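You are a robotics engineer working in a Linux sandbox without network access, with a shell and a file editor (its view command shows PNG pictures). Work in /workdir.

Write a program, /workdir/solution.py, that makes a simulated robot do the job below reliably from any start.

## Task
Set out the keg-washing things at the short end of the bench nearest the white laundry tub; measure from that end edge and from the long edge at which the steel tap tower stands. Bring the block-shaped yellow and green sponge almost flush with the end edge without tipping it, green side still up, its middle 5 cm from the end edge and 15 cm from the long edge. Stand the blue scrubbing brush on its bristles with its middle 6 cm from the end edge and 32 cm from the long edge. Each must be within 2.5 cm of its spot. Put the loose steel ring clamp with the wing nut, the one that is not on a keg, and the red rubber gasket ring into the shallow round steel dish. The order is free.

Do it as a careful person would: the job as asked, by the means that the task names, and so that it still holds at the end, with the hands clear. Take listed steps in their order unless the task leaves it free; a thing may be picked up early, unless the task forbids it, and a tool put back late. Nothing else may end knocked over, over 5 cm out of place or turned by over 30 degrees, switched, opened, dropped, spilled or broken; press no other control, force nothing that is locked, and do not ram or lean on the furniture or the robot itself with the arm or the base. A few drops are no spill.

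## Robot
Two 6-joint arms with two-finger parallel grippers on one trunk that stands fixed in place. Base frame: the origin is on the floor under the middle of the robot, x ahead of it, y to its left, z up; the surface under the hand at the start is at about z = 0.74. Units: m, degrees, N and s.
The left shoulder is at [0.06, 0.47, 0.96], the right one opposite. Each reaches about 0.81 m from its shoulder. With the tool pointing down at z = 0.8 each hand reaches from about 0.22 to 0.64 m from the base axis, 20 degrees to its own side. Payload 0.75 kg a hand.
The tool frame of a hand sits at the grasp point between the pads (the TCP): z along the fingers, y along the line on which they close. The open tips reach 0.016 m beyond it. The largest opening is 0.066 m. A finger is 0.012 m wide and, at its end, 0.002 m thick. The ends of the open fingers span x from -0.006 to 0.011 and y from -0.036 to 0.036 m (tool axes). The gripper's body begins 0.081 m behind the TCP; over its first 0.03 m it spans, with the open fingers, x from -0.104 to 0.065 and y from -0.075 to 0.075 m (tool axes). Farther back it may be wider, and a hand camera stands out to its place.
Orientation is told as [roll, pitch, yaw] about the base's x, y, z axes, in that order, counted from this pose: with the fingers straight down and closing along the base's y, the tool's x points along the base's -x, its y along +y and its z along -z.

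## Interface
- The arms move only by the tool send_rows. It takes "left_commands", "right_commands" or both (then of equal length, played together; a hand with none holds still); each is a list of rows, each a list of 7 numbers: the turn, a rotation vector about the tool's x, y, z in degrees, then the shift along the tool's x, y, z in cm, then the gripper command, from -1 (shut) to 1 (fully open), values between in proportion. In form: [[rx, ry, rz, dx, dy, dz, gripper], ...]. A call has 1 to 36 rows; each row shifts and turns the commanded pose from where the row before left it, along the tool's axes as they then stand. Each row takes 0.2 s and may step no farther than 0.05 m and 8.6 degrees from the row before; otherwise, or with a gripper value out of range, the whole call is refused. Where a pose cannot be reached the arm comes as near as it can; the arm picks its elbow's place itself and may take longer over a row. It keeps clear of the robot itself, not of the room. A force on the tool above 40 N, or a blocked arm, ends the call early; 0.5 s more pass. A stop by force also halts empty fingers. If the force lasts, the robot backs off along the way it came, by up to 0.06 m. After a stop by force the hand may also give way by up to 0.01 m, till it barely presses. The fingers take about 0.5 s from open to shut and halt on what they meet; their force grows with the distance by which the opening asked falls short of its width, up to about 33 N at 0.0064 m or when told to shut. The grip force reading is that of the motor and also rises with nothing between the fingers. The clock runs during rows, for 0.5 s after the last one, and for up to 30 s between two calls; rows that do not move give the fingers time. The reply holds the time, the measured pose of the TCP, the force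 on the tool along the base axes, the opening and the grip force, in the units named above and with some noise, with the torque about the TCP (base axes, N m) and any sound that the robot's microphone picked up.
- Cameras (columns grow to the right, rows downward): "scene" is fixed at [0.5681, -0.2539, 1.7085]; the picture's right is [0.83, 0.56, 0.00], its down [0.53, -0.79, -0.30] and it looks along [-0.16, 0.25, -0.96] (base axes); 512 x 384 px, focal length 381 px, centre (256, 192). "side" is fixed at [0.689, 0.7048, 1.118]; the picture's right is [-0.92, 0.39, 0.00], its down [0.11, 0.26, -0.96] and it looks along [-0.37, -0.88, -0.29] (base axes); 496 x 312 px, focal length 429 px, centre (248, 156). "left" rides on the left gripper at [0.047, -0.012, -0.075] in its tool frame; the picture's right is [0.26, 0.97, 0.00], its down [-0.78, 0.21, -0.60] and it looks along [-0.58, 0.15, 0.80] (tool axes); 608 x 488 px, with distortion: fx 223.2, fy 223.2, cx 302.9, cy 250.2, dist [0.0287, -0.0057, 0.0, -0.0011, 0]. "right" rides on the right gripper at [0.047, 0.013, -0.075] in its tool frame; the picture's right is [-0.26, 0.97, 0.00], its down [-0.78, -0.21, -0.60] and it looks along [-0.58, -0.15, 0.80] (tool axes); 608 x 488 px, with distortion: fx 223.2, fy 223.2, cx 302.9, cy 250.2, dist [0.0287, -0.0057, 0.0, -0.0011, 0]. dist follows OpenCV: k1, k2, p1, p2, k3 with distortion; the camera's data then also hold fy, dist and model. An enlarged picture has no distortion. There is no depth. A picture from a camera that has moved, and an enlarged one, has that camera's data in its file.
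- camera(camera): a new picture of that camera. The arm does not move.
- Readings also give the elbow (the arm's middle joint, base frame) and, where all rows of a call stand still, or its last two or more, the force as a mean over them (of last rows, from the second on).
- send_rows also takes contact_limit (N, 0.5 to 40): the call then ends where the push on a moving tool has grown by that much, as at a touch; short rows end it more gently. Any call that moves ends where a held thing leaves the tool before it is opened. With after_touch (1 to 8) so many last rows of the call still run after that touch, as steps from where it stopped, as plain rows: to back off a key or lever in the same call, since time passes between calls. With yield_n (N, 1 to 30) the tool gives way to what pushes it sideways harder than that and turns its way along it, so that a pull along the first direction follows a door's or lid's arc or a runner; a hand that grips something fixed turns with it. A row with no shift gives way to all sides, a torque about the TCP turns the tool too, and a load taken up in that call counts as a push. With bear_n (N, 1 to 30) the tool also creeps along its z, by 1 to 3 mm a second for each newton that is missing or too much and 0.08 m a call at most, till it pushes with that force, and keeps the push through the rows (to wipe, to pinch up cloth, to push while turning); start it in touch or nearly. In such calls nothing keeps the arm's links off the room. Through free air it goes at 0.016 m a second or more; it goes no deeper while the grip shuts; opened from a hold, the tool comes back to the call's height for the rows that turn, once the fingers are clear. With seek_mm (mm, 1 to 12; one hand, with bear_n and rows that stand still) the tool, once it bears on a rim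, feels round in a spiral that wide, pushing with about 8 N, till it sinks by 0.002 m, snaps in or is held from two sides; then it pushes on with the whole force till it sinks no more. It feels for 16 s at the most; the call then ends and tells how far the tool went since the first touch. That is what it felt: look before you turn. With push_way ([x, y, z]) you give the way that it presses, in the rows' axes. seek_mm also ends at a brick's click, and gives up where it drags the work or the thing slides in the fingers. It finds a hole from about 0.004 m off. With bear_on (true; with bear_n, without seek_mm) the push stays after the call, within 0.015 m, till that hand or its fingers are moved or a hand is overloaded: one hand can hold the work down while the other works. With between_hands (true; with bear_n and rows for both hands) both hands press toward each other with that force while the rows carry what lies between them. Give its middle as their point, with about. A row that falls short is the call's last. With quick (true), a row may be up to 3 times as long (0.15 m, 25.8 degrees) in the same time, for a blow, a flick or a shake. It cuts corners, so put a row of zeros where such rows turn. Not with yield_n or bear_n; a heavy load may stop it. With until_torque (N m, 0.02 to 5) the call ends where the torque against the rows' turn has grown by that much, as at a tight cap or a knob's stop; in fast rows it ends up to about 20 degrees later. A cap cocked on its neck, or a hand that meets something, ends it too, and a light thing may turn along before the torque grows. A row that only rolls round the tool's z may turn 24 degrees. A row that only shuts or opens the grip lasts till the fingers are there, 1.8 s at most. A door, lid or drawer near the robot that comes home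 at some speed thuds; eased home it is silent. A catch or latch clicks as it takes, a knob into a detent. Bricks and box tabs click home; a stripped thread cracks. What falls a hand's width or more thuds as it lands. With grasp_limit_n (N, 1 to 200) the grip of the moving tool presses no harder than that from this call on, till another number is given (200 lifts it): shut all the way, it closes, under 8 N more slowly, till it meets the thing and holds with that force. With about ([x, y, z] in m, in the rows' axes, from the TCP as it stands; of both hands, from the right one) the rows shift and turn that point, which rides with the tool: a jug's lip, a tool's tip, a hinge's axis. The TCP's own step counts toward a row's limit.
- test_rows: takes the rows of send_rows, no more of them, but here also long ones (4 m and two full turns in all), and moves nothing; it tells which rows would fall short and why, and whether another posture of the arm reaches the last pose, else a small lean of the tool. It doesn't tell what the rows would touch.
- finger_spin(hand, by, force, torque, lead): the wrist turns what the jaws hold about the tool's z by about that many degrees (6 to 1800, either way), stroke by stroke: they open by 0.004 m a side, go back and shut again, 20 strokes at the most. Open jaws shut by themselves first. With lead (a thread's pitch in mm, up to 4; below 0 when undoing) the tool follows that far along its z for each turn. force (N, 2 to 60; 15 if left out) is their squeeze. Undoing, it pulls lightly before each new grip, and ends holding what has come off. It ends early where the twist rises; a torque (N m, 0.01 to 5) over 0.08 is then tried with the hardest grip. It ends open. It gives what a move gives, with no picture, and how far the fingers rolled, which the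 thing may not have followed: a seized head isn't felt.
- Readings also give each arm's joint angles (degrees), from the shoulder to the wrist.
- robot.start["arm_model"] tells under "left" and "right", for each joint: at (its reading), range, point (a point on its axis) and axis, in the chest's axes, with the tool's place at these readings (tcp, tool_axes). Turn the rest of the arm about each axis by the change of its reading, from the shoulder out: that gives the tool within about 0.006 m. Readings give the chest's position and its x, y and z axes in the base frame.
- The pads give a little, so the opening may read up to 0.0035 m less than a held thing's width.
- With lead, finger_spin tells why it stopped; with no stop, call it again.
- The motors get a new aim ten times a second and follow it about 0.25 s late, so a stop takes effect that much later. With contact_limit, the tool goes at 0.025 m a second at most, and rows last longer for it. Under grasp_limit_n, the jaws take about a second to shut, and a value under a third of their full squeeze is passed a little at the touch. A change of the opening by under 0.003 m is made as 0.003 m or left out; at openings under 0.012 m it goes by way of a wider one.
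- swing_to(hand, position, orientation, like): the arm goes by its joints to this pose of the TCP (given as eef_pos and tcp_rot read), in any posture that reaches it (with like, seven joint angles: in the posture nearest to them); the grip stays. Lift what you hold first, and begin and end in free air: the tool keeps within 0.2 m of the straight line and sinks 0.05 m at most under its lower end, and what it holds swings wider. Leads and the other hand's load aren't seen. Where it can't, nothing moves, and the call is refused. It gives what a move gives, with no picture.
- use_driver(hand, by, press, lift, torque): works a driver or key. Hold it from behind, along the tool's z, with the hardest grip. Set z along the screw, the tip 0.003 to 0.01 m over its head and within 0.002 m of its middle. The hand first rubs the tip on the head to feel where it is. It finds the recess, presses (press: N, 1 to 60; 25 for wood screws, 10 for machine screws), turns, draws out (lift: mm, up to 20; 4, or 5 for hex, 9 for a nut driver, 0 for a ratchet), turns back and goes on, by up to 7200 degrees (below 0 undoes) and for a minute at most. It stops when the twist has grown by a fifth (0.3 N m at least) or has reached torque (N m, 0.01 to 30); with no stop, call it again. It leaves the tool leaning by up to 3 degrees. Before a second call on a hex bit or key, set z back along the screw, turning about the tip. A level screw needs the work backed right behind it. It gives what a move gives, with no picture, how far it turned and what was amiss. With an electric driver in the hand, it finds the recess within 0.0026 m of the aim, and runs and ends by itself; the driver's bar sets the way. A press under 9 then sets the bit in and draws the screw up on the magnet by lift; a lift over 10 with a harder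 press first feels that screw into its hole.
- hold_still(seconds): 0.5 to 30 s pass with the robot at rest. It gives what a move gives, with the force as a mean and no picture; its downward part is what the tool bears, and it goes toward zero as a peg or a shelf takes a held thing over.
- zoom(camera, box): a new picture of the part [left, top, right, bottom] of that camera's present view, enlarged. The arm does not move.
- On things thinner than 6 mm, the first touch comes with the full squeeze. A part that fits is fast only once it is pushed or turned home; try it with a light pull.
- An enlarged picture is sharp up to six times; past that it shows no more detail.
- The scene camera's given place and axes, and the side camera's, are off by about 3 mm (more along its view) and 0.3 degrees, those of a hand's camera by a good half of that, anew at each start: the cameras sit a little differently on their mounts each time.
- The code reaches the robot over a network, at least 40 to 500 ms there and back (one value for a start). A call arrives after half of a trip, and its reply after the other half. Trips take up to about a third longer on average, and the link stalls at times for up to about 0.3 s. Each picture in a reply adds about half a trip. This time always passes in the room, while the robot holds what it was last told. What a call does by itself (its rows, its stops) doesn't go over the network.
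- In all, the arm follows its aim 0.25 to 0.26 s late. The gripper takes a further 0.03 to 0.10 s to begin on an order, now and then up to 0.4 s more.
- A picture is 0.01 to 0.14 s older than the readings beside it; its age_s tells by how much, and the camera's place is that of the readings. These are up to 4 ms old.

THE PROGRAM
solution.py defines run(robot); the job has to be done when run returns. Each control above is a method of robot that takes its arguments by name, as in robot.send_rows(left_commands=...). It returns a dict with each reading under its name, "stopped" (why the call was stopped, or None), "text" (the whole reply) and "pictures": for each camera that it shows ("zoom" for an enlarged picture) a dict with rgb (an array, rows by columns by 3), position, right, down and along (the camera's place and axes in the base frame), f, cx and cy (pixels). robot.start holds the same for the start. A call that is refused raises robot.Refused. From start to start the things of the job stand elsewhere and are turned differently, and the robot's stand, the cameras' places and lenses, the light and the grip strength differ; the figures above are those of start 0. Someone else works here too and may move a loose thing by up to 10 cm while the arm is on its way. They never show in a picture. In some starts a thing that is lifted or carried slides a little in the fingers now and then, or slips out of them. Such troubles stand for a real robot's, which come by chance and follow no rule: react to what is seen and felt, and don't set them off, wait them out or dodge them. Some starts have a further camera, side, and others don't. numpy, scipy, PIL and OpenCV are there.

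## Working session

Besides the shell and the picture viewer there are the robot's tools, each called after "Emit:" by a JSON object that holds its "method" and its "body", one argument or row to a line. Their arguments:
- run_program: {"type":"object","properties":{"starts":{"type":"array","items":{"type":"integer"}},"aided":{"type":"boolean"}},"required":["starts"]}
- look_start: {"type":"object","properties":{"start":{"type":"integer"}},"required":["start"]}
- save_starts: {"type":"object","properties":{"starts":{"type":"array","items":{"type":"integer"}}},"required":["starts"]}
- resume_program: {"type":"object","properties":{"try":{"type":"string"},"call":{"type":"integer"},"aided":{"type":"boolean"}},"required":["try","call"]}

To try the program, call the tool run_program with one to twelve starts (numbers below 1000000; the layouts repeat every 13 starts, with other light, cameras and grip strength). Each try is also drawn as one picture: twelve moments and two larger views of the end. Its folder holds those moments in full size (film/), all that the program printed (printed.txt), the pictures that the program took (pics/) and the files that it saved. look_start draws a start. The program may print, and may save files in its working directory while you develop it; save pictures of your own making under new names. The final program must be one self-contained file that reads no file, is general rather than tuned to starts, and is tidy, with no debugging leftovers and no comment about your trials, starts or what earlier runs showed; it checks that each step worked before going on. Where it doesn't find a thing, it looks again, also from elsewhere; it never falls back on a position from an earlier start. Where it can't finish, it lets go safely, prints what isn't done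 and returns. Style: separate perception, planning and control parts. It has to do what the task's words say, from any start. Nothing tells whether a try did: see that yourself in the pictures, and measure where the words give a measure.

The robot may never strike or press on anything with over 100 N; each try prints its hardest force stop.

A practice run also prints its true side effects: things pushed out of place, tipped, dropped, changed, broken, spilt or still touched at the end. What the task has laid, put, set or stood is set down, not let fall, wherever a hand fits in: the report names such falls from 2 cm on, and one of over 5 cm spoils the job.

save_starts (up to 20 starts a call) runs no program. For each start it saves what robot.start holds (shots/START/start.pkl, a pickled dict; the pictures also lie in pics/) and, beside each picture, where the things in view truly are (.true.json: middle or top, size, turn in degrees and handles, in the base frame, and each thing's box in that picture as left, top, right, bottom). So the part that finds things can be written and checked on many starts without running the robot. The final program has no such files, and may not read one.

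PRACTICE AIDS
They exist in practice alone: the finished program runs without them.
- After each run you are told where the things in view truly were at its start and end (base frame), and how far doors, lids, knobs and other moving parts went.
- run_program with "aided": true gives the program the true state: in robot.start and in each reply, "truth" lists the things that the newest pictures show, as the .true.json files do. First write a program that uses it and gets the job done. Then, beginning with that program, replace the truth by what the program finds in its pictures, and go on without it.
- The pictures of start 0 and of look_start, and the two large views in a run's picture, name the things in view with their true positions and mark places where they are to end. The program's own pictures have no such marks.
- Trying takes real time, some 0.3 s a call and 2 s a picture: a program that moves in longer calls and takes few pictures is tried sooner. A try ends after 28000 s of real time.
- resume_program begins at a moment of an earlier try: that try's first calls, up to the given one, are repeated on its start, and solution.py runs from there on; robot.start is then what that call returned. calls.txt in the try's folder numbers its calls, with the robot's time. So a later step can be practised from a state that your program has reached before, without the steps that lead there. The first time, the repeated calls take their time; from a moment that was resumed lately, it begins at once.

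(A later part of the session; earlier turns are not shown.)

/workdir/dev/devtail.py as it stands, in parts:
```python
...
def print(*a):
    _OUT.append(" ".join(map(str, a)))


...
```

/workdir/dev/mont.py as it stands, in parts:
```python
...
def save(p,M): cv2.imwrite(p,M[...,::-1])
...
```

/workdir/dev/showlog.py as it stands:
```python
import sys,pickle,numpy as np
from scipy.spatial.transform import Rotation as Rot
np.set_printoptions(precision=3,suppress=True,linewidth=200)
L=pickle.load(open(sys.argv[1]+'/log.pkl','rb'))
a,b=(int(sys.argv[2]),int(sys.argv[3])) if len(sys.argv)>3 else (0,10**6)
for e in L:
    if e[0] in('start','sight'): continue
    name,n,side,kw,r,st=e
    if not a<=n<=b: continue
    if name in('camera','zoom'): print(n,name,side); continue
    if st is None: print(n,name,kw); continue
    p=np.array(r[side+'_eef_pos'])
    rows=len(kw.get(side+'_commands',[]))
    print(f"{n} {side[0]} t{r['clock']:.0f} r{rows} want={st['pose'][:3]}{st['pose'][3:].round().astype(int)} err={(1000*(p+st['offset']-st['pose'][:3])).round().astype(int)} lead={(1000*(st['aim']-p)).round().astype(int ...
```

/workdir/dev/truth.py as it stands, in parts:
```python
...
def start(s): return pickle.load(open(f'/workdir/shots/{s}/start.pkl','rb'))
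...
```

View /workdir/runs/017_start112/film.png

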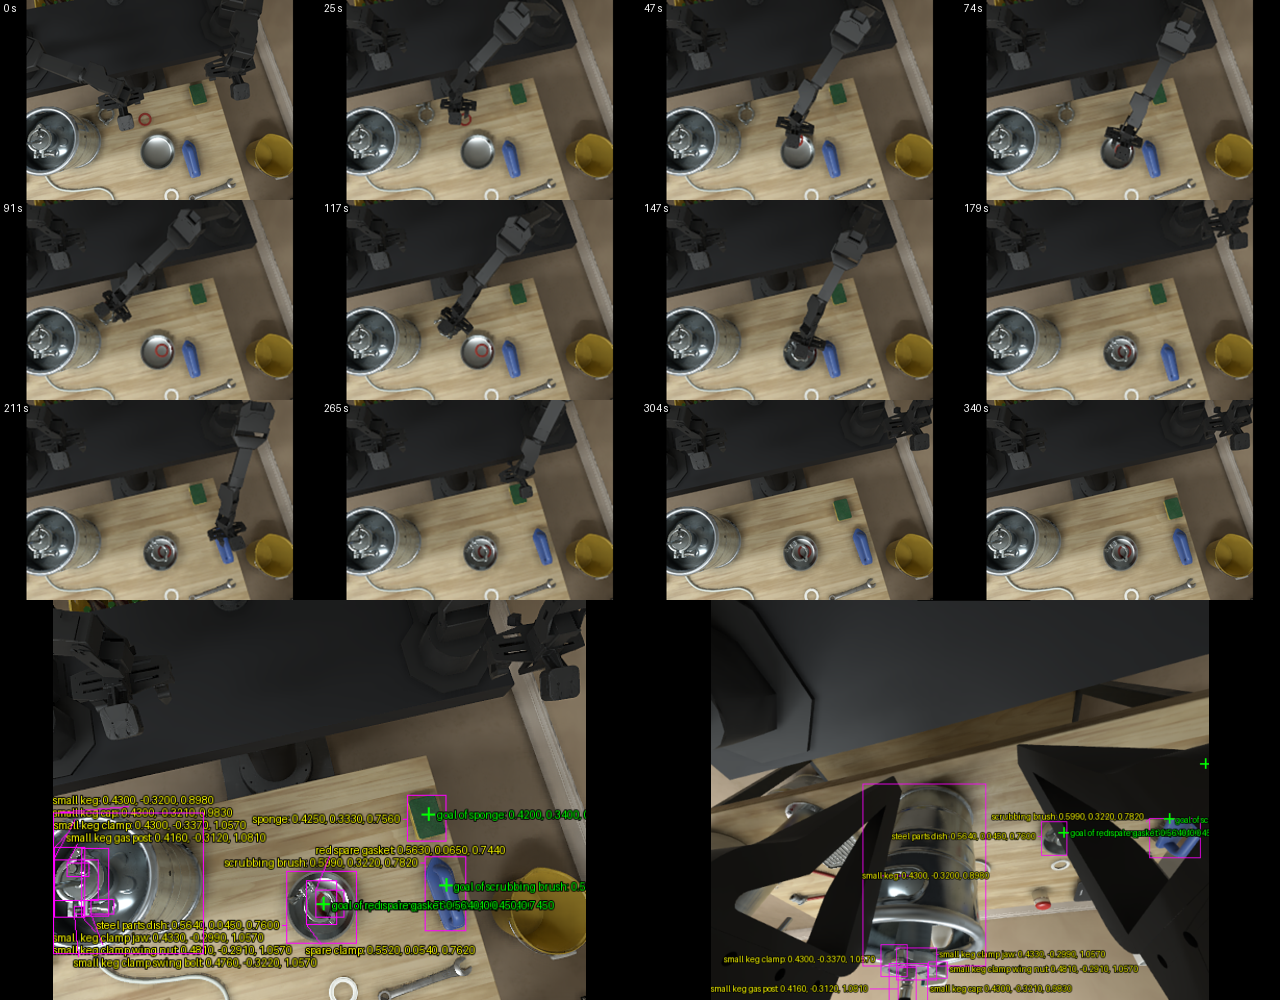

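```bash
cd /workdir && python dev/showlog.py runs/017_start112 146 192 | cut -c1-230; python dev/showlog.py runs/017_start112 78 99 | cut -c1-200
```

```text
146 l t236 r19 want=[0.24 0.47 1.05][0 0 0] err=[-11   6 -22] lead=[10 -6 23] F=[10  0  3] w=60.4 g=0 
147 camera scene
148 l t240 r11 want=[0.265 0.274 0.875][ 0 -5  0] err=[-6 -2 -9] lead=[ 7 -1  9] F=[-7  8  2] w=28.4 g=0 
149 camera left
150 l t242 r5 want=[0.259 0.27  0.838][-1 -3 -1] err=[ -7  -3 -11] lead=[5 5 7] F=[-2  2  5] w=28.4 g=0 
151 l t244 r5 want=[0.262 0.274 0.805][ 0 -5  0] err=[-2 -8 -6] lead=[9 4 8] F=[-9  5  5] w=28.4 g=0 
152 l t245 r3 want=[0.262 0.274 0.805][ 0 -5  0] err=[ 2 -9 -5] lead=[ 8  3 13] F=[-5  3 -4] w=28.4 g=0 
153 camera left
154 l t247 r3 want=[0.262 0.274 0.8  ][ 0 -5  0] err=[  3 -13  -6] lead=[2 7 8] F=[-2  3  3] w=28.4 g=0 
155 l t248 r5 want=[0.262 0.274 0.8  ][ 0 -5  0] err=[  0 -10  -7] lead=[ 9  3 16] F=[ -1   1 -12] w=28.4 g=0 
156 l t250 r4 want=[0.262 0.274 0.795][ 0 -5  0] err=[  2 -10  -7] lead=[5 6 9] F=[-7  8  3] w=28.4 g=0 
157 l t251 r3 want=[0.262 0.274 0.787][ 0 -5  0] err=[  3 -10  -6] lead=[5 6 8] F=[-3  3  6] w=28.4 g=0 
158 l t253 r3 want=[0.262 0.274 0.781][ 0 -5  0] err=[ 2 -9 -6] lead=[5 6 8] F=[-6  5  7] w=28.4 g=0 
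159 l t254 r3 want=[0.262 0.274 0.777][ 0 -5  0] err=[  3 -10  -7] lead=[4 6 8] F=[-6  6  6] w=28.4 g=0 
160 l t255 r3 want=[0.262 0.274 0.774][ 0 -5  0] err=[  3 -11  -7] lead=[5 7 8] F=[-6  4  6] w=28.4 g=0 
161 l t256 r3 want=[0.262 0.274 0.771][ 0 -5  0] err=[  3 -11  -6] lead=[4 7 7] F=[-3  3  7] w=28.4 g=0 
162 l t258 r4 want=[0.28  0.274 0.765][ 0 -5  0] err=[-10 -19  -5] lead=[18 15  7] F=[-30  -4  14] w=28.7 g=1 
163 l t260 r5 want=[0.28  0.274 0.765][ 0 -5  0] err=[-11 -18  -5] lead=[24 11 17] F=[-24 -11  -9] w=25.7 g=0 
164 l t261 r7 want=[0.305 0.274 0.765][ 0 -5  0] err=[-35 -23  -5] lead=[43 20  7] F=[4 0 6] w=27.7 g=0 stopped in row 5 (left hand): the force on the tool passed its limit at 44 N (the readings are from after the stop); the comma
165 l t263 r6 want=[0.269 0.251 0.793][ 4 -6 -6] err=[ 7 -5  7] lead=[ 5 -3  7] F=[ -1   2 -11] w=28.4 g=0 
166 l t265 r5 want=[0.269 0.251 0.827][ 4 -6 -6] err=[ 3 -1  0] lead=[ 4 -4  8] F=[  0   2 -11] w=28.4 g=0 
167 l t266 r5 want=[0.269 0.251 0.86 ][ 4 -6 -6] err=[ 3 -2 -1] lead=[ 4 -3  8] F=[  0   1 -10] w=28.4 g=0 
168 l t270 r13 want=[0.24 0.47 1.05][0 0 0] err=[-3  0 -3] lead=[4 1 7] F=[ 3 -2 -8] w=28.4 g=0 
169 camera scene
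170 l t274 r11 want=[0.266 0.274 0.875][ 0 -5  0] err=[-1  0  3] lead=[ 4 -3 -1] F=[-7  9  2] w=28.4 g=0 
171 camera left
172 l t276 r5 want=[0.261 0.27  0.857][-2 -3  0] err=[0 1 2] lead=[ 0  1 -4] F=[ 0 -2  7] w=28.4 g=0 
173 l t277 r5 want=[0.262 0.272 0.831][-1 -4  0] err=[-1  3 -1] lead=[ 0  1 -5] F=[ 1 -2  6] w=28.4 g=0 
174 l t279 r5 want=[0.262 0.274 0.805][ 0 -5  0] err=[ 0  0 -1] lead=[ 2  1 -3] F=[-5  3  5] w=28.4 g=0 
175 camera left
176 l t281 r3 want=[0.262 0.274 0.803][ 0 -5  0] err=[-1  1 -2] lead=[ 1 -1  5] F=[10 -7 -6] w=28.4 g=0 
177 l t282 r4 want=[0.262 0.274 0.798][ 0 -5  0] err=[-1  1 -2] lead=[-2  2 -3] F=[ 1 -2  7] w=28.4 g=0 
178 l t283 r3 want=[0.262 0.274 0.79 ][ 0 -5  0] err=[-1  2 -1] lead=[-2  2 -4] F=[ 2 -2  7] w=28.4 g=0 
179 l t285 r3 want=[0.262 0.274 0.782][ 0 -5  0] err=[-1  2 -1] lead=[-2  2 -4] F=[ 2 -3  6] w=28.4 g=0 
180 l t286 r3 want=[0.262 0.274 0.776][ 0 -5  0] err=[-1  2 -2] lead=[-2  2 -3] F=[ 1 -3  8] w=28.4 g=0 
181 l t287 r3 want=[0.262 0.274 0.772][ 0 -5  0] err=[-1  2 -2] lead=[-2  2 -3] F=[ 2 -3  7] w=28.4 g=0 
182 l t288 r3 want=[0.262 0.274 0.769][ 0 -5  0] err=[-2  3 -2] lead=[-1  1 -3] F=[0 1 7] w=28.4 g=0 
183 l t290 r3 want=[0.262 0.274 0.766][ 0 -5  0] err=[-1  3 -3] lead=[-2  1 -2] F=[1 0 6] w=28.4 g=0 
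184 l t291 r4 want=[0.28  0.274 0.765][ 0 -5  0] err=[ 4 -3 -1] lead=[ 2  1 -2] F=[-9  6  3] w=28.4 g=0 
185 l t293 r4 want=[0.305 0.274 0.765][ 0 -5  0] err=[2 0 0] lead=[ 2  0 -2] F=[-10   6   4] w=28.4 g=0 
186 l t294 r4 want=[0.33  0.274 0.765][ 0 -5  0] err=[ 3 -2  0] lead=[ 1  1 -3] F=[-11   5   4] w=28.4 g=0 
187 l t296 r4 want=[0.355 0.274 0.765][ 0 -5  0] err=[ 3 -1 -1] lead=[ 1  1 -2] F=[-12   5   4] w=28.4 g=0 
188 l t297 r4 want=[0.337 0.274 0.765][ 0 -5  0] err=[-1  2 -1] lead=[ 2 -3  6] F=[11 -6 -7] w=28.4 g=0 
189 l t299 r4 want=[0.337 0.274 0.785][ 0 -5  0] err=[ 2 -2 -1] lead=[ 6 -4 10] F=[-2  2 -9] w=28.4 g=0 
190 l t300 r4 want=[0.337 0.274 0.805][ 0 -5  0] err=[ 3 -2  1] lead=[ 5 -2  9] F=[  1  -1 -10] w=28.4 g=0 
191 l t304 r16 want=[0.24 0.47 1.05][0 0 0] err=[-3  1 -2] lead=[ 4 -1  6] F=[ 3 -2 -7] w=28.4 g=0 
192 camera scene
78 l t127 r5 want=[0.573 0.062 0.835][-30  38  10] err=[0 0 1] lead=[ 7 -5 36] F=[  2   0 -11] w=10.9 g=34 
79 l t128 r4 want=[0.573 0.062 0.835][-30  38  10] err=[0 0 0] lead=[ 3 -3  4] F=[-16  14   1] w=10.9 g=33 
80 camera left
81 l t130 r3 want=[0.573 0.062 0.835][-30  38  10] err=[-1  0 -1] lead=[ 3 -3 21] F=[ 10 -10  -6] w=10.9 g=33 
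82 l t131 r5 want=[0.573 0.062 0.83 ][-30  38  10] err=[-2  2 -6] lead=[ 1 -2  3] F=[-8  6  3] w=10.9 g=33 
83 l t133 r3 want=[0.573 0.062 0.822][-30  38  10] err=[-1  1 -3] lead=[0 0 0] F=[ 3 -3  3] w=10.9 g=33 
84 l t134 r3 want=[0.573 0.062 0.814][-30  38  10] err=[0 1 1] lead=[-1  0 -4] F=[-2  2  6] w=10.9 g=33 
85 l t135 r3 want=[0.573 0.062 0.806][-30  38  10] err=[ 0 -1  5] lead=[-2  1 -8] F=[-5  6  7] w=11.2 g=33 
86 l t136 r3 want=[0.573 0.062 0.798][-30  38  10] err=[ 0 -1  5] lead=[-2  2 -8] F=[-6  6  7] w=11.2 g=33 
87 l t138 r3 want=[0.573 0.062 0.79 ][-30  38  10] err=[ 1 -2  6] lead=[ -2   2 -10] F=[-5  4  8] w=11.9 g=33 
88 l t139 r3 want=[0.573 0.062 0.782][-30  38  10] err=[ 0 -1  5] lead=[-2  2 -8] F=[-7  6  9] w=13.2 g=33 
89 l t140 r3 want=[0.573 0.062 0.777][-30  38  10] err=[ 1 -2  7] lead=[ -2   2 -10] F=[-7  6  9] w=13.5 g=33 
90 l t142 r3 want=[0.573 0.062 0.773][-30  38  10] err=[ 1 -2  6] lead=[ -2   2 -10] F=[-10  10   9] w=13.9 g=33 
91 l t143 r3 want=[0.573 0.062 0.77 ][-30  38  10] err=[ 1 -2  8] lead=[ -3   3 -11] F=[-6  7 10] w=13.9 g=33 
92 l t144 r3 want=[0.573 0.062 0.767][-30  38  10] err=[ 1 -2  9] lead=[ -3   3 -12] F=[-6  4  9] w=14.2 g=32 
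93 l t145 r3 want=[0.573 0.062 0.764][-30  38  10] err=[ 2 -1  9] lead=[ -4   2 -12] F=[-8  7  9] w=14.9 g=33 
94 l t147 r3 want=[0.573 0.062 0.761][-30  38  10] err=[ 2 -1  9] lead=[ -4   1 -12] F=[-8  8 11] w=15.2 g=33 
95 l t149 r4 want=[0.573 0.062 0.775][-30  38  10] err=[ 2  0 -5] lead=[ -4   1 -12] F=[-2  2  0] w=24.1 g=0 
96 l t151 r7 want=[0.573 0.062 0.805][-30  38  10] err=[0 2 6] lead=[ 2 -9 22] F=[ 14 -13  -9] w=24.1 g=0 
97 l t152 r4 want=[0.573 0.062 0.835][-30  38  10] err=[ -2   4 -11] lead=[  3 -11  27] F=[ 2 -1 -8] w=24.1 g=0 
98 l t154 r4 want=[0.573 0.062 0.835][-30  38  10] err=[-1  1 -8] lead=[ 2 -8 14] F=[-8  7 -3] w=24.1 g=0 
99 l t159 r22 want=[0.24 0.47 1.05][0 0 0] err=[-13   5 -20] lead=[13 -5 21] F=[ 9 -1  4] w=24.1 g=0 
```

```bash
cd /workdir && for r in 112 114 116 108; do echo $r; python dev/showlog.py runs/017_start$r | grep -E "want=\[0.24 0.47 1.05\]|want=\[ 0.15 -0.17  1.05\]" | cut -c1-150; done; python - <<'E'
import pickle
L=pickle.load(open('runs/017_start112/log.pkl','rb'))
import collections
c=collections.Counter()
for e in L:
    if e[0] in('start','sight'): continue
    name,n,side,kw,r,st=e
    if name=='send_rows':
        t=r.get('text','')
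        first=t.split('\n')[0][:200]
        c[first[:60]]+=1
        if n in (76,77,78,95,96,99): print(n,t[:900]); print()
print(c.most_common(20))
E
```

```text
112
2 l t5 r10 want=[0.24 0.47 1.05][0 0 0] err=[ 0  0 -1] lead=[-3  0  2] F=[10 -2  4] w=66.0 g=0 
4 r t9 r10 want=[ 0.15 -0.17  1.05][0 0 0] err=[-1 -2  3] lead=[-1  0  0] F=[ 5 15  4] w=66.0 g=0 
48 l t79 r22 want=[0.24 0.47 1.05][0 0 0] err=[ 0  0 -1] lead=[-3  0  3] F=[ 6 -2 -2] w=22.1 g=0 
99 l t159 r22 want=[0.24 0.47 1.05][0 0 0] err=[-13   5 -20] lead=[13 -5 21] F=[ 9 -1  4] w=24.1 g=0 
110 l t179 r20 want=[0.24 0.47 1.05][0 0 0] err=[-13   4 -21] lead=[12 -4 22] F=[11 -2  4] w=60.1 g=0 
146 l t236 r19 want=[0.24 0.47 1.05][0 0 0] err=[-11   6 -22] lead=[10 -6 23] F=[10  0  3] w=60.4 g=0 
168 l t270 r13 want=[0.24 0.47 1.05][0 0 0] err=[-3  0 -3] lead=[4 1 7] F=[ 3 -2 -8] w=28.4 g=0 
191 l t304 r16 want=[0.24 0.47 1.05][0 0 0] err=[-3  1 -2] lead=[ 4 -1  6] F=[ 3 -2 -7] w=28.4 g=0 
213 l t340 r22 want=[0.24 0.47 1.05][0 0 0] err=[-3  1  0] lead=[1 0 1] F=[10 -2  4] w=52.1 g=0 
114
2 l t5 r13 want=[0.24 0.47 1.05][0 0 0] err=[-1  1  1] lead=[-2  0  0] F=[11 -1  6] w=66.0 g=0 
4 r t9 r10 want=[ 0.15 -0.17  1.05][0 0 0] err=[ 1 -1  2] lead=[-2 -2  1] F=[ 4 15  5] w=66.0 g=0 
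51 r t83 r18 want=[ 0.15 -0.17  1.05][0 0 0] err=[ 0 -2  1] lead=[-1  0  3] F=[ 4 14  3] w=22.0 g=0 
100 r t158 r18 want=[ 0.15 -0.17  1.05][0 0 0] err=[ 0 -2 -3] lead=[-1 -1  6] F=[ 5 15  4] w=21.7 g=0 
136 l t214 r19 want=[0.24 0.47 1.05][0 0 0] err=[2 0 1] lead=[-4  0  1] F=[11  0  6] w=60.5 g=0 
161 l t260 r36 want=[0.24 0.47 1.05][0 0 0] err=[-2 -1 -4] lead=[1 1 7] F=[  1  -2 -11] w=28.5 g=0 
162 l t261 r1 want=[0.24 0.47 1.05][0 0 0] err=[-3  0 -3] lead=[2 1 6] F=[ 2 -2 -8] w=28.5 g=0 
185 l t298 r22 want=[0.24 0.47 1.05][0 0 0] err=[-1 -1 -3] lead=[1 1 6] F=[ 3 -2 -8] w=52.4 g=0 
116
2 l t5 r13 want=[0.24 0.47 1.05][0 0 0] err=[0 1 0] lead=[-2  0  1] F=[11 -1  6] w=66.0 g=0 
4 r t9 r10 want=[ 0.15 -0.17  1.05][0 0 0] err=[ 0 -2 -1] lead=[-1  0  5] F=[ 6 14  6] w=66.0 g=0 
48 r t76 r22 want=[ 0.15 -0.17  1.05][0 0 0] err=[1 0 3] lead=[-2 -2  2] F=[ 5 14  4] w=22.2 g=0 
94 r t143 r21 want=[ 0.15 -0.17  1.05][0 0 0] err=[ 2 -1  3] lead=[-2  0  4] F=[ 2  4 -6] w=22.2 g=0 
133 l t202 r18 want=[0.24 0.47 1.05][0 0 0] err=[-2 -1 -2] lead=[1 1 5] F=[ 2 -2 -9] w=60.3 g=0 
155 l t242 r36 want=[0.24 0.47 1.05][0 0 0] err=[-1  0 -1] lead=[0 0 5] F=[ 2 -1 -9] w=28.5 g=0 
156 l t243 r1 want=[0.24 0.47 1.05][0 0 0] err=[-1  0 -1] lead=[0 0 4] F=[ 2  0 -8] w=28.5 g=0 
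182 l t284 r22 want=[0.24 0.47 1.05][0 0 0] err=[-1  1 -2] lead=[ 0 -1  5] F=[  1   0 -10] w=52.5 g=0 
108
2 l t5 r13 want=[0.24 0.47 1.05][0 0 0] err=[0 1 1] lead=[-2 -1  1] F=[11 -1  5] w=66.0 g=0 
4 r t8 r7 want=[ 0.15 -0.17  1.05][0 0 0] err=[ 0 -1  1] lead=[-1 -2  3] F=[ 5 14  6] w=66.0 g=0 
50 r t78 r18 want=[ 0.15 -0.17  1.05][0 0 0] err=[ 1  0 -2] lead=[-2 -2  8] F=[ 2  2 -9] w=21.5 g=0 
98 r t147 r21 want=[ 0.15 -0.17  1.05][0 0 0] err=[ 0 -1 -1] lead=[-1 -1  9] F=[ 2  2 -9] w=21.5 g=0 
136 l t202 r18 want=[0.24 0.47 1.05][0 0 0] err=[-1  1 -1] lead=[ 0 -1  4] F=[ 3 -2 -6] w=60.2 g=0 
158 l t235 r19 want=[0.24 0.47 1.05][0 0 0] err=[-2  0 -2] lead=[0 1 5] F=[  1  -2 -10] w=28.2 g=0 
181 l t270 r20 want=[0.24 0.47 1.05][0 0 0] err=[-1 -1 -1] lead=[0 2 5] F=[ 2 -1 -9] w=52.2 g=0 
76 clock: 123.3
left_eef_pos: [0.5309, 0.0256, 0.8163]
left_tcp_rot: [8.5, -38.2, -41.6]
left_ft_force: [0.9, -2.2, -11.8]
left_wrist_torque: [-0.27, -0.33, -0.2]
left_width: 0.0109
left_grip_force: 32.9
left_joint angles: [47.0, 48.3, 0.0, 70.3, -27.3, 26.6, 29.1]
left_elbow: [0.2399, 0.277, 1.1151]
right_eef_pos: [0.1476, -0.1758, 1.0551]
right_tcp_rot: [0.7, -0.6, 0.3]
right_ft_force: [-0.7, 0.3, 0.0]
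right_wrist_torque: [-0.01, 0.01, 0.03]
right_width: 0.066
right_grip_force: 0.1
right_joint angles: [73.7, -10.4, 0.0, 102.6, -0.3, 87.0, 73.4]
right_elbow: [0.0611, -0.466, 1.266]
left joints allow a turn about the tool's z of: [200.0, -140.0]
chest position: [-0.0002, -0.0, 0.96]
chest axes: [[1.0, 0.0, 0.0], [0.0, 1.0, 0.0], [0.0, 0.0, 1.0]]

77 clock: 125.0
left_eef_pos: [0.5528, 0.0459, 0.8278]
left_tcp_rot: [9.8, -38.3, -38.9]
left_ft_force: [2.0, -1.9, -12.2]
left_wrist_torque: [-0.26, -0.2, -0.15]
left_width: 0.0109
left_grip_force: 33.1
left_joint angles: [44.8, 47.9, 0.0, 68.7, -28.4, 29.1, 30.0]
left_elbow: [0.2459, 0.2852, 1.1168]
right_eef_pos: [0.1476, -0.1758, 1.0551]
right_tcp_rot: [0.7, -0.6, 0.3]
right_ft_force: [0.9, 1.2, -0.4]
right_wrist_torque: [0.01, 0.06, 0.01]
right_width: 0.066
right_grip_force: 0.1
right_joint angles: [73.7, -10.4, 0.0, 102.6, -0.3, 87.0, 73.4]
right_elbow: [0.0611, -0.466, 1.266]
left joints allow a turn about the tool's z of: [200.0, -140.0]
chest position: [-0.0002, -0.0, 0.96]
chest axes: [[1.0, 0.0, 0.0], [0.0, 1.0, 0.0], [0.0, 0.0, 1.0]]

78 clock: 126.7
left_eef_pos: [0.5723, 0.0676, 0.8379]
left_tcp_rot: [11.0, -38.1, -36.7]
left_ft_force: [1.6, -0.4, -11.2]
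left_wrist_torque: [-0.25, -0.23, -0.15]
left_width: 0.0109
left_grip_force: 33.5
left_joint angles: [42.6, 47.5, 0.0, 67.5, -28.9, 31.4, 30.0]
left_elbow: [0.252, 0.293, 1.1189]
right_eef_pos: [0.1476, -0.1758, 1.0551]
right_tcp_rot: [0.7, -0.6, 0.3]
right_ft_force: [-0.5, 1.4, -1.2]
right_wrist_torque: [-0.03, 0.03, 0.04]
right_width: 0.066
right_grip_force: 0.0
right_joint angles: [73.7, -10.5, 0.0, 102.6, -0.3, 87.0, 73.4]
right_elbow: [0.0611, -0.466, 1.266]
left joints allow a turn about the tool's z of: [200.0, -140.0]
chest position: [-0.0002, -0.0, 0.96]
chest axes: [[1.0, 0.0, 0.0], [0.0, 1.0, 0.0], [0.0, 0.0, 1.0]]

95 clock: 148.7
left_eef_pos: [0.5747, 0.0673, 0.7715]
left_tcp_rot: [8.4, -38.7, -33.0]
left_ft_force: [-1.9, 2.1, -0.2]
left_mean force: [-2.61, 1.91, 0.08]
left_wrist_torque: [-0.01, -0.04, 0.03]
left_width: 0.0241
left_grip_force: 0.0
left_joint angles: [42.3, 54.8, 0.0, 67.0, -35.0, 25.1, 39.7]
left_elbow: [0.267, 0.2821, 1.0842]
left hand out of reach, approached as far as the arm can: row 1 (row 1: the arm can't take that pose from this posture; short by 0.0 m and 3.0 degrees)
right_eef_pos: [0.1476, -0.1758, 1.0553]
right_tcp_rot: [0.8, -0.6, 0.3]
right_ft_force: [0.3, -0.1, -0.2]
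right_mean force: [0.12, 0.4, 0.1]
right_wrist_torque: [-0.04, 0.04, 0.01]
right_width: 0.066
right_grip_force: 0.1
right_joint angles: [73.7, -10.5, 0.0, 102.6, -0.3, 87.0, 73.4]
right_elbow: [0.0611, -0.466, 1.266]
left joints allow a turn about the tool's z of: [210.0, -130.0]
chest position: [-0.0002, 

96 clock: 150.7
left_eef_pos: [0.5729, 0.0701, 0.8127]
left_tcp_rot: [8.2, -40.6, -33.2]
left_ft_force: [14.5, -12.7, -9.4]
left_wrist_torque: [-0.31, -0.24, -0.24]
left_width: 0.0241
left_grip_force: 0.1
left_joint angles: [42.2, 49.0, 0.0, 70.8, -34.8, 25.0, 39.2]
left_elbow: [0.2568, 0.2919, 1.112]
right_eef_pos: [0.1476, -0.1758, 1.0553]
right_tcp_rot: [0.8, -0.6, 0.3]
right_ft_force: [0.1, 1.1, 0.5]
right_wrist_torque: [-0.01, 0.0, 0.02]
right_width: 0.066
right_grip_force: 0.2
right_joint angles: [73.7, -10.5, 0.0, 102.6, -0.3, 87.0, 73.4]
right_elbow: [0.0611, -0.466, 1.266]
left joints allow a turn about the tool's z of: [210.0, -130.0]
chest position: [-0.0002, -0.0, 0.96]
chest axes: [[1.0, 0.0, 0.0], [0.0, 1.0, 0.0], [0.0, 0.0, 1.0]]

99 clock: 158.7
left_eef_pos: [0.2265, 0.4749, 1.0295]
left_tcp_rot: [-3.1, -1.1, 1.7]
left_ft_force: [9.4, -1.2, 3.6]
left_wrist_torque: [0.13, -0.39, 0.02]
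left_width: 0.0241
left_grip_force: 0.2
left_joint angles: [-5.5, -37.8, 0.0, 128.7, 3.2, 88.3, -3.9]
left_elbow: [-0.0761, 0.457, 1.2339]
right_eef_pos: [0.1476, -0.1758, 1.0553]
right_tcp_rot: [0.8, -0.6, 0.3]
right_ft_force: [0.0, 1.1, 0.1]
right_wrist_torque: [0.01, 0.01, -0.01]
right_width: 0.066
right_grip_force: 0.1
right_joint angles: [73.7, -10.5, 0.0, 102.6, -0.3, 87.0, 73.4]
right_elbow: [0.0611, -0.466, 1.266]
left joints allow a turn about the tool's z of: [170.0, -180.0]
chest position: [-0.0002, -0.0, 0.96]
chest axes: [[1.0, 0.0, 0.0], [0.0, 1.0, 0.0], [0.0, 0.0, 1.0]]

[('clock: 2.1', 1), ('clock: 4.8', 1), ('clock: 6.1', 1), ('clock: 8.8', 1), ('clock: 18.6', 1), ('clock: 21.0', 1), ('clock: 23.0', 1), ('clock: 24.7', 1), ('clock: 26.2', 1), ('clock: 27.7', 1), ('clock: 29.0', 1), ('clock: 30.2', 1), ('clock: 31.5', 1), ('clock: 32.8', 1), ('clock: 34.1', 1), ('clock: 35.2', 1), ('clock: 36.9', 1), ('clock: 38.4', 1), ('clock: 39.6', 1), ('clock: 41.3', 1)]
```

```bash
cd /workdir && python - <<'E'
import pickle,glob,re,numpy as np
for f in sorted(glob.glob('runs/*/log.pkl')):
    try: L=pickle.load(open(f,'rb'))
    except Exception as ex: print(f,'??'); continue
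    for e in L:
        if e[0] in('start','sight') or len(e)!=6: continue
        name,n,side,kw,r,st=e
        if not isinstance(r,dict): continue
        t=r.get('text','')
        for line in t.split('\n'):
            if 'reach' in line or 'short' in line:
                print(f,n,line[:260], r.get(f'{side}_joint angles'))
s=pickle.load(open('shots/0/start.pkl','rb'))
print(s['arm_model']['left']['range'])
print(s['arm_model']['left']['at'])
print(np.round(s['arm_model']['left']['axis'],2))
L=pickle.load(open('runs/017_start112/log.pkl','rb'))
for e in L:
    if e[0]=='send_rows' and 80<=e[1]<=98:
        print(e[1],e[4]['left_joint angles'],e[4]['left_tcp_rot'], list(e[4].keys()) if e[1]==95 else '')
E
```

```text
runs/017_start112/log.pkl 95 left hand out of reach, approached as far as the arm can: row 1 (row 1: the arm can't take that pose from this posture; short by 0.0 m and 3.0 degrees) [42.3, 54.8, 0.0, 67.0, -35.0, 25.1, 39.7]
[[-175.0, 175.0], [-104.0, 70.0], [0.0, 0.0], [2.0, 178.0], [-175.0, 175.0], [-105.0, 126.0], [-175.0, 175.0]]
[60.38, 17.19, 0.0, 62.68, 0.08, 100.84, 60.29]
[[ 0.    0.   -1.  ]
 [ 0.87  0.49  0.  ]
 [ 0.    0.    0.  ]
 [ 0.87  0.49  0.  ]
 [-0.49  0.86 -0.18]
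 [ 0.87  0.49 -0.  ]
 [ 0.01 -0.01  1.  ]]
81 [42.6, 47.8, 0.0, 67.2, -28.4, 32.0, 29.4] [11.1, -37.4, -36.7] 
82 [42.6, 48.6, 0.0, 67.4, -28.6, 31.7, 29.9] [11.0, -36.7, -36.5] 
83 [42.5, 49.2, 0.0, 67.4, -29.6, 30.7, 30.9] [11.0, -37.3, -36.5] 
84 [42.5, 49.7, 0.0, 67.4, -30.3, 29.9, 32.4] [10.5, -37.8, -35.7] 
85 [42.5, 50.2, 0.0, 67.4, -30.9, 29.1, 33.6] [9.9, -38.2, -35.1] 
86 [42.5, 51.1, 0.0, 67.4, -31.8, 28.3, 34.7] [9.9, -38.2, -35.1] 
87 [42.5, 51.8, 0.0, 67.4, -32.6, 27.5, 35.9] [9.6, -38.5, -34.7] 
88 [42.6, 52.8, 0.0, 67.4, -33.6, 26.8, 37.0] [9.6, -38.4, -34.7] 
89 [42.6, 53.2, 0.0, 67.3, -34.1, 26.3, 37.8] [9.4, -38.6, -34.4] 
90 [42.6, 53.7, 0.0, 67.2, -34.4, 26.1, 38.4] [9.2, -38.6, -34.1] 
91 [42.6, 53.9, 0.0, 67.1, -34.8, 25.8, 38.7] [9.2, -38.7, -34.2] 
92 [42.5, 54.2, 0.0, 67.1, -35.3, 25.5, 39.1] [9.3, -38.9, -34.3] 
93 [42.5, 54.5, 0.0, 67.1, -35.5, 25.2, 39.5] [9.2, -38.9, -34.1] 
94 [42.4, 54.8, 0.0, 67.0, -35.7, 25.1, 39.8] [9.2, -38.7, -34.0] 
95 [42.3, 54.8, 0.0, 67.0, -35.0, 25.1, 39.7] [8.4, -38.7, -33.0] ['stopped', 'text', 'clock', 'left_eef_pos', 'left_tcp_rot', 'left_ft_force', 'left_mean force', 'left_wrist_torque', 'left_width', 'left_grip_force', 'left_joint angles', 'left_elbow', 'left hand out of reach, approached as far as the arm can', 'right_eef_pos', 'right_tcp_rot', 'right_ft_force', 'right_mean force', 'right_wrist_torque', 'right_width', 'right_grip_force', 'right_joint angles', 'right_elbow', "left joints allow a turn about the tool's z of", 'chest position', 'chest axes', 'pictures']
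96 [42.2, 49.0, 0.0, 70.8, -34.8, 25.0, 39.2] [8.2, -40.6, -33.2] 
97 [42.3, 47.6, 0.0, 70.3, -31.3, 27.8, 35.2] [8.6, -39.3, -33.6] 
98 [42.3, 47.5, 0.0, 69.6, -30.5, 28.2, 34.4] [8.4, -39.4, -33.6] 
```

```bash
cd /workdir && cat dev/devtail.py dev/build.py; ls dev runs
```

```text
# ---- development only ----
import pickle as _pickle, time as _time
_LOG = []
_HANDS = {}
_VERBOSE = False
np.set_printoptions(precision=3, suppress=True, linewidth=200)


def trace(tag, *args):
    if tag == "sight":
        name, view, score, d, turn, offset, match, thing = args
        name = dict(green='sponge', blue='brush', steel='clamp', red='gasket', filled='dish')[name]
        print(f"  sight {name} score={score:.2f} d={(1000*d).round()} turn={turn.round(1)} off={(1000*offset).round(1)} match={match:.2f}")
        _LOG.append(("sight", name, view.origin, view.axes, thing.xy, thing.yaw))
    else:
        print(" ", tag, *args)


class _Spy:
    def __init__(self, robot):
        self._robot = robot
        self.start = robot.start
        self.Refused = robot.Refused
        self.count = 0
        _LOG.append(("start", robot.start))

    def __getattr__(self, name):
        method = getattr(self._robot, name)

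        def call(**kw):
            reply = method(**kw)
            self.count += 1
            side = "left" if "left_commands" in kw else "right" if "right_commands" in kw else kw.get("hand") or kw.get("camera")
            h = _HANDS.get(side)
            state = h and dict(aim=h.aim.copy(), aim_axes=h.aim_axes.copy(), pose=h.pose.copy(), turn=h.turn.copy(), offset=h.offset.copy(), opening=h.opening)
            _LOG.append((name, self.count, side, kw, reply, state))
            return reply
        return call


_hand_init = Hand.__init__


def _spy_init(self, robot, side):
    _hand_init(self, robot, side)
    _HANDS[side] = self


Hand.__init__ = _spy_init
_run = run


def run(robot):
    try:
        _run(_Spy(robot))
    finally:
        _pickle.dump(_LOG, open("log.pkl", "wb"))


import builtins as _b
_OUT = []


def print(*a):
    _OUT.append(" ".join(map(str, a)))


_run2 = run


def run(robot):
    try:
        _run2(robot)
    finally:
        open("trace.txt", "w").write("\n".join(_OUT) + "\n")
        _b.print(" | ".join(l[:70] for l in _OUT if not l.startswith(" ")))
import sys,re
mode=sys.argv[1]
parts=['0_head','1_perception','2_planning','3_control']
src=[open(f'/workdir/src/{p}.py').read().strip('\n') for p in parts]
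if mode=='exp': src.append(open(sys.argv[2]).read().strip('\n'))
else: src.append(open('/workdir/src/4_job.py').read().strip('\n'))
text='\n\n\n'.join(src)+'\n'
if mode=='final':
    text=''.join(l for l in text.splitlines(True) if not l.lstrip().startswith('trace('))
else: text+=open('/workdir/dev/devtail.py').read()
open('/workdir/solution.py','w').write(text)
compile(text,'solution.py','exec'); print(len(text.splitlines()),'lines')
dev:
build.py
devtail.py
exp_base.py
exp_drag.py
exp_look.py
fric.py
geo.py
kegdist.py
lag.py
mont.py
reg0.py
reg1.py
showlog.py
sights.py
t_hand0.py
t_keg.py
t_keg2.py
t_keg3.py
t_list.py
t_look.py
t_look2.py
t_plan.py
t_push.py
t_rand.py
t_ring.py
t_scene.py
truth.py
vis.py

runs:
002_start0
003_start9
004_start12
005_start11
005_start9
007_start0
008_start0
009_start10
009_start12
009_start7
009_start8
010_start10
010_start12
011_start10
012_start10
013_start10
014_start10
015_start10
016_start0
016_start38
016_start8
017_start108
017_start112
017_start114
017_start116
```

```bash
cd /workdir && python dev/showlog.py runs/017_start112 60 80 | cut -c1-200; ls runs/017_start112/pics runs/017_start112/film; grep -h below runs/017*/trace.txt; grep -h -A8 "MOVE clamp" runs/017*/trace.txt | cut -c1-150
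```

```text
60 l t99 r3 want=[ 0.365 -0.152  0.767][-61  38   0] err=[1 1 1] lead=[-1 -4  1] F=[-9 14  7] w=40.3 g=0 
61 l t100 r3 want=[ 0.365 -0.152  0.761][-61  38   0] err=[1 1 1] lead=[ 0 -4  2] F=[-9 18  8] w=40.3 g=0 
62 l t101 r3 want=[ 0.365 -0.152  0.758][-61  38   0] err=[2 0 4] lead=[-1 -3 -2] F=[-12  23  10] w=40.3 g=0 
63 l t102 r3 want=[ 0.365 -0.152  0.755][-61  38   0] err=[ 2 -1  7] lead=[-2 -2 -5] F=[-12  22  11] w=40.3 g=0 
64 l t104 r3 want=[ 0.365 -0.152  0.752][-61  38   0] err=[ 2 -2 10] lead=[-2 -1 -7] F=[-12  21  12] w=39.9 g=0 
65 l t105 r2 want=[ 0.365 -0.152  0.761][-61  38   0] err=[ 2 -2  1] lead=[-2 -1  1] F=[-4  7  3] w=39.9 g=0 
66 l t106 r4 want=[ 0.365 -0.152  0.761][-61  38   0] err=[ 3 -1  1] lead=[-3 -2  2] F=[-4 10  4] w=10.9 g=34 
67 l t108 r6 want=[ 0.365 -0.152  0.789][-61  38   0] err=[ -1   5 -14] lead=[ -1 -10  36] F=[ 14 -26 -13] w=10.9 g=33 
68 l t110 r4 want=[ 0.365 -0.152  0.789][-61  38   0] err=[ 1  1 -1] lead=[  4 -11  43] F=[  5 -12 -11] w=10.9 g=33 
69 l t112 r5 want=[ 0.385 -0.133  0.787][-57  37  -1] err=[ 1  4 -2] lead=[ 5 -9 38] F=[ 14 -27 -11] w=10.9 g=33 
70 l t113 r5 want=[ 0.406 -0.111  0.788][-54  37   1] err=[ 0  3 -3] lead=[ 4 -9 36] F=[ 14 -25 -12] w=10.9 g=33 
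71 l t115 r5 want=[ 0.427 -0.089  0.788][-51  37   2] err=[ 0  3 -3] lead=[ 4 -9 35] F=[ 14 -23 -12] w=10.9 g=32 
72 l t117 r5 want=[ 0.448 -0.067  0.789][-48  38   4] err=[ 1  3 -2] lead=[ 4 -8 34] F=[ 15 -23 -12] w=10.9 g=33 
73 l t118 r5 want=[ 0.469 -0.045  0.789][-45  38   5] err=[ 0  4 -1] lead=[ 4 -8 33] F=[ 14 -20 -11] w=10.9 g=33 
74 l t120 r5 want=[ 0.49  -0.023  0.799][-42  38   6] err=[-1  2 -2] lead=[ 5 -6 32] F=[ 10 -14 -12] w=10.9 g=33 
75 l t122 r5 want=[ 0.511 -0.002  0.808][-39  38   7] err=[ 0  1 -1] lead=[ 5 -7 34] F=[  8 -10 -13] w=10.9 g=33 
76 l t123 r5 want=[0.531 0.019 0.817][-36  38   8] err=[ 0  1 -2] lead=[ 7 -6 36] F=[  1  -2 -12] w=10.9 g=33 
77 l t125 r5 want=[0.552 0.041 0.826][-33  38   9] err=[1 0 0] lead=[ 6 -6 37] F=[  2  -2 -12] w=10.9 g=33 
78 l t127 r5 want=[0.573 0.062 0.835][-30  38  10] err=[0 0 1] lead=[ 7 -5 36] F=[  2   0 -11] w=10.9 g=34 
79 l t128 r4 want=[0.573 0.062 0.835][-30  38  10] err=[0 0 0] lead=[ 3 -3  4] F=[-16  14   1] w=10.9 g=33 
80 camera left
runs/017_start112/film:
00_0s.png
01_25s.png
02_47s.png
03_74s.png
04_91s.png
05_117s.png
06_147s.png
07_179s.png
08_211s.png
09_265s.png
10_304s.png
11_340s.png

runs/017_start112/pics:
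000_left.json
000_left.png
000_right.json
000_right.png
000_scene.json
000_scene.png
000_side.json
000_side.png
006_scene.json
006_scene.png
009_left.json
009_left.png
011_left.json
011_left.png
015_left.json
015_left.png
038_left.json
038_left.png
062_scene.json
062_scene.png
065_left.json
065_left.png
067_left.json
067_left.png
071_left.json
071_left.png
100_left.json
100_left.png
124_scene.json
124_scene.png
126_left.json
126_left.png
132_left.json
132_left.png
137_scene.json
137_scene.png
139_left.json
139_left.png
144_left.json
144_left.png
178_scene.json
178_scene.png
180_left.json
180_left.png
184_left.json
184_left.png
202_scene.json
202_scene.png
204_left.json
204_left.png
208_left.json
208_left.png
227_scene.json
227_scene.png
229_left.json
229_left.png
233_left.json
233_left.png
251_scene.json
251_scene.png
  below 0.42 [0. 2.]
  below 0.31 [0. 2.]
  below 0.4 [ 0. -2.]
  below 0.26 [ 6. 12.]
  below 0.37 [0. 0.]
  below 0.29 [ 4. -2.]
  below 0.36 [ 4. -4.]
  below 0.26 [ 0. -2.]
  MOVE clamp right [ 349. -214.] [-1. 26.  0.] [ 601. -153.] [-20.  38.  10.] 5.7
  sight dish score=0.77 d=[ 4. -2.] turn=[-0.1 -1.1 -0.3] off=[-7.6  2.1 -0.6] match=0.88
  sight clamp score=0.78 d=[2. 0.] turn=[-0.4  1.4  2.4] off=[-0.1  0.7  0.6] match=0.92
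  sight clamp score=0.55 d=[6. 2.] turn=[ 0.1  0.6 -0.7] off=[-4.1 -2.2 -2.2] match=0.87
  touch 3
  grip clamp 0.0105
  below 0.31 [0. 2.]
  reach -2
  survey scene k=[ 427 -426]/0/1.20 d=[ 598 -174]/0/0.96 b=[584  67]/0/1.00 s=[354 151]/-0/0.97 {'gasket', 'clamp'}
--
  MOVE clamp left [ 365. -152.] [-61.  38.   0.] [573.  62.] [-30.  38.  10.] 11.5
  sight dish score=0.55 d=[ 4. -2.] turn=[ 1.6 -0.4 -0.1] off=[ 0.3 -5.6 -1.8] match=0.88
  sight clamp score=0.59 d=[-2. -4.] turn=[-0.1 -2.6 -1.5] off=[-0.4  4.4  1.9] match=0.81
  sight clamp score=0.45 d=[ 0. -2.] turn=[ 0.6 -0.7 -0. ] off=[ 1.8  0.7 -0.4] match=0.81
  touch 7
  grip clamp 0.0109
  below 0.26 [ 6. 12.]
  reach None
  survey scene k=[ 430 -324]/0/1.07 d=[565  39]/0/0.97 g=[565  57]/0/0.61 b=[619 164]/-0/1.00 s=[344 274]/-0/0.99 {'clamp', 'gasket'}
--
  MOVE clamp right [ 357. -178.] [-44.  32.   0.] [574. -23.] [13. 44. 10.] 11.5
  sight dish score=0.74 d=[ 0. -8.] turn=[0.5 0.3 0.8] off=[ 5.2  4.6 -1.8] match=0.96
  sight clamp score=0.66 d=[-10.   2.] turn=[ 0.2 -2.8 -1.8] off=[ 5.2 -2.3 -0.5] match=0.74
  sight clamp score=0.55 d=[0. 0.] turn=[ 1.1  0.6 -0.9] off=[-0.5  1.4  1.6] match=0.74
  touch -1
  grip clamp 0.0096
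  below 0.29 [ 4. -2.]
  reach -2
  survey scene k=[ 430 -366]/0/1.12 d=[584 -61]/0/0.98 b=[581 168]/0/1.00 s=[303 198]/-0/0.98 {'clamp', 'gasket'}
--
  MOVE clamp right [ 424. -168.] [-27.  32.   0.] [615. -97.] [-6. 44. 10.] 8.3
  sight dish score=0.73 d=[ -4. -10.] turn=[ 0.4 -2.   0.7] off=[-3.6 10.7  4. ] match=0.97
  sight clamp score=0.75 d=[-4.  0.] turn=[ 0.3 -1.7 -0. ] off=[ 0.8 -1.4  1.8] match=0.85
  sight clamp score=0.58 d=[ 0. -4.] turn=[ 0.4 -0.6  0.8] off=[ 0.4  2.4 -1.4] match=0.83
  touch 7
  grip clamp 0.0102
  below 0.26 [ 0. -2.]
  reach 0
  survey scene k=[ 430 -417]/0/0.93 d=[ 626 -134]/0/0.88 b=[602  61]/-0/1.00 s=[345  96]/-0/1.00 {'clamp', 'gasket'}
```

```bash
cd /workdir && python - <<'E'
from PIL import Image
import glob
ims=[]
for r in ('112','108','114','116'):
    import pickle
    L=pickle.load(open(f'runs/017_start{r}/log.pkl','rb'))
    cams=[e for e in L if e[0]=='camera']
    # picture taken while holding the clamp: last hand picture before 3rd scene picture
    k=[i for i,e in enumerate(cams) if e[2]=='scene'][2]
    e=cams[k-1]
    ims.append(Image.fromarray(e[4]['pictures'][e[2]]['rgb']))
W=Image.new('RGB',(1216,976))
for i,im in enumerate(ims): W.paste(im,((i%2)*608,(i//2)*488))
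W.save('pics/held.png')
E
```

```text
(no output)
```

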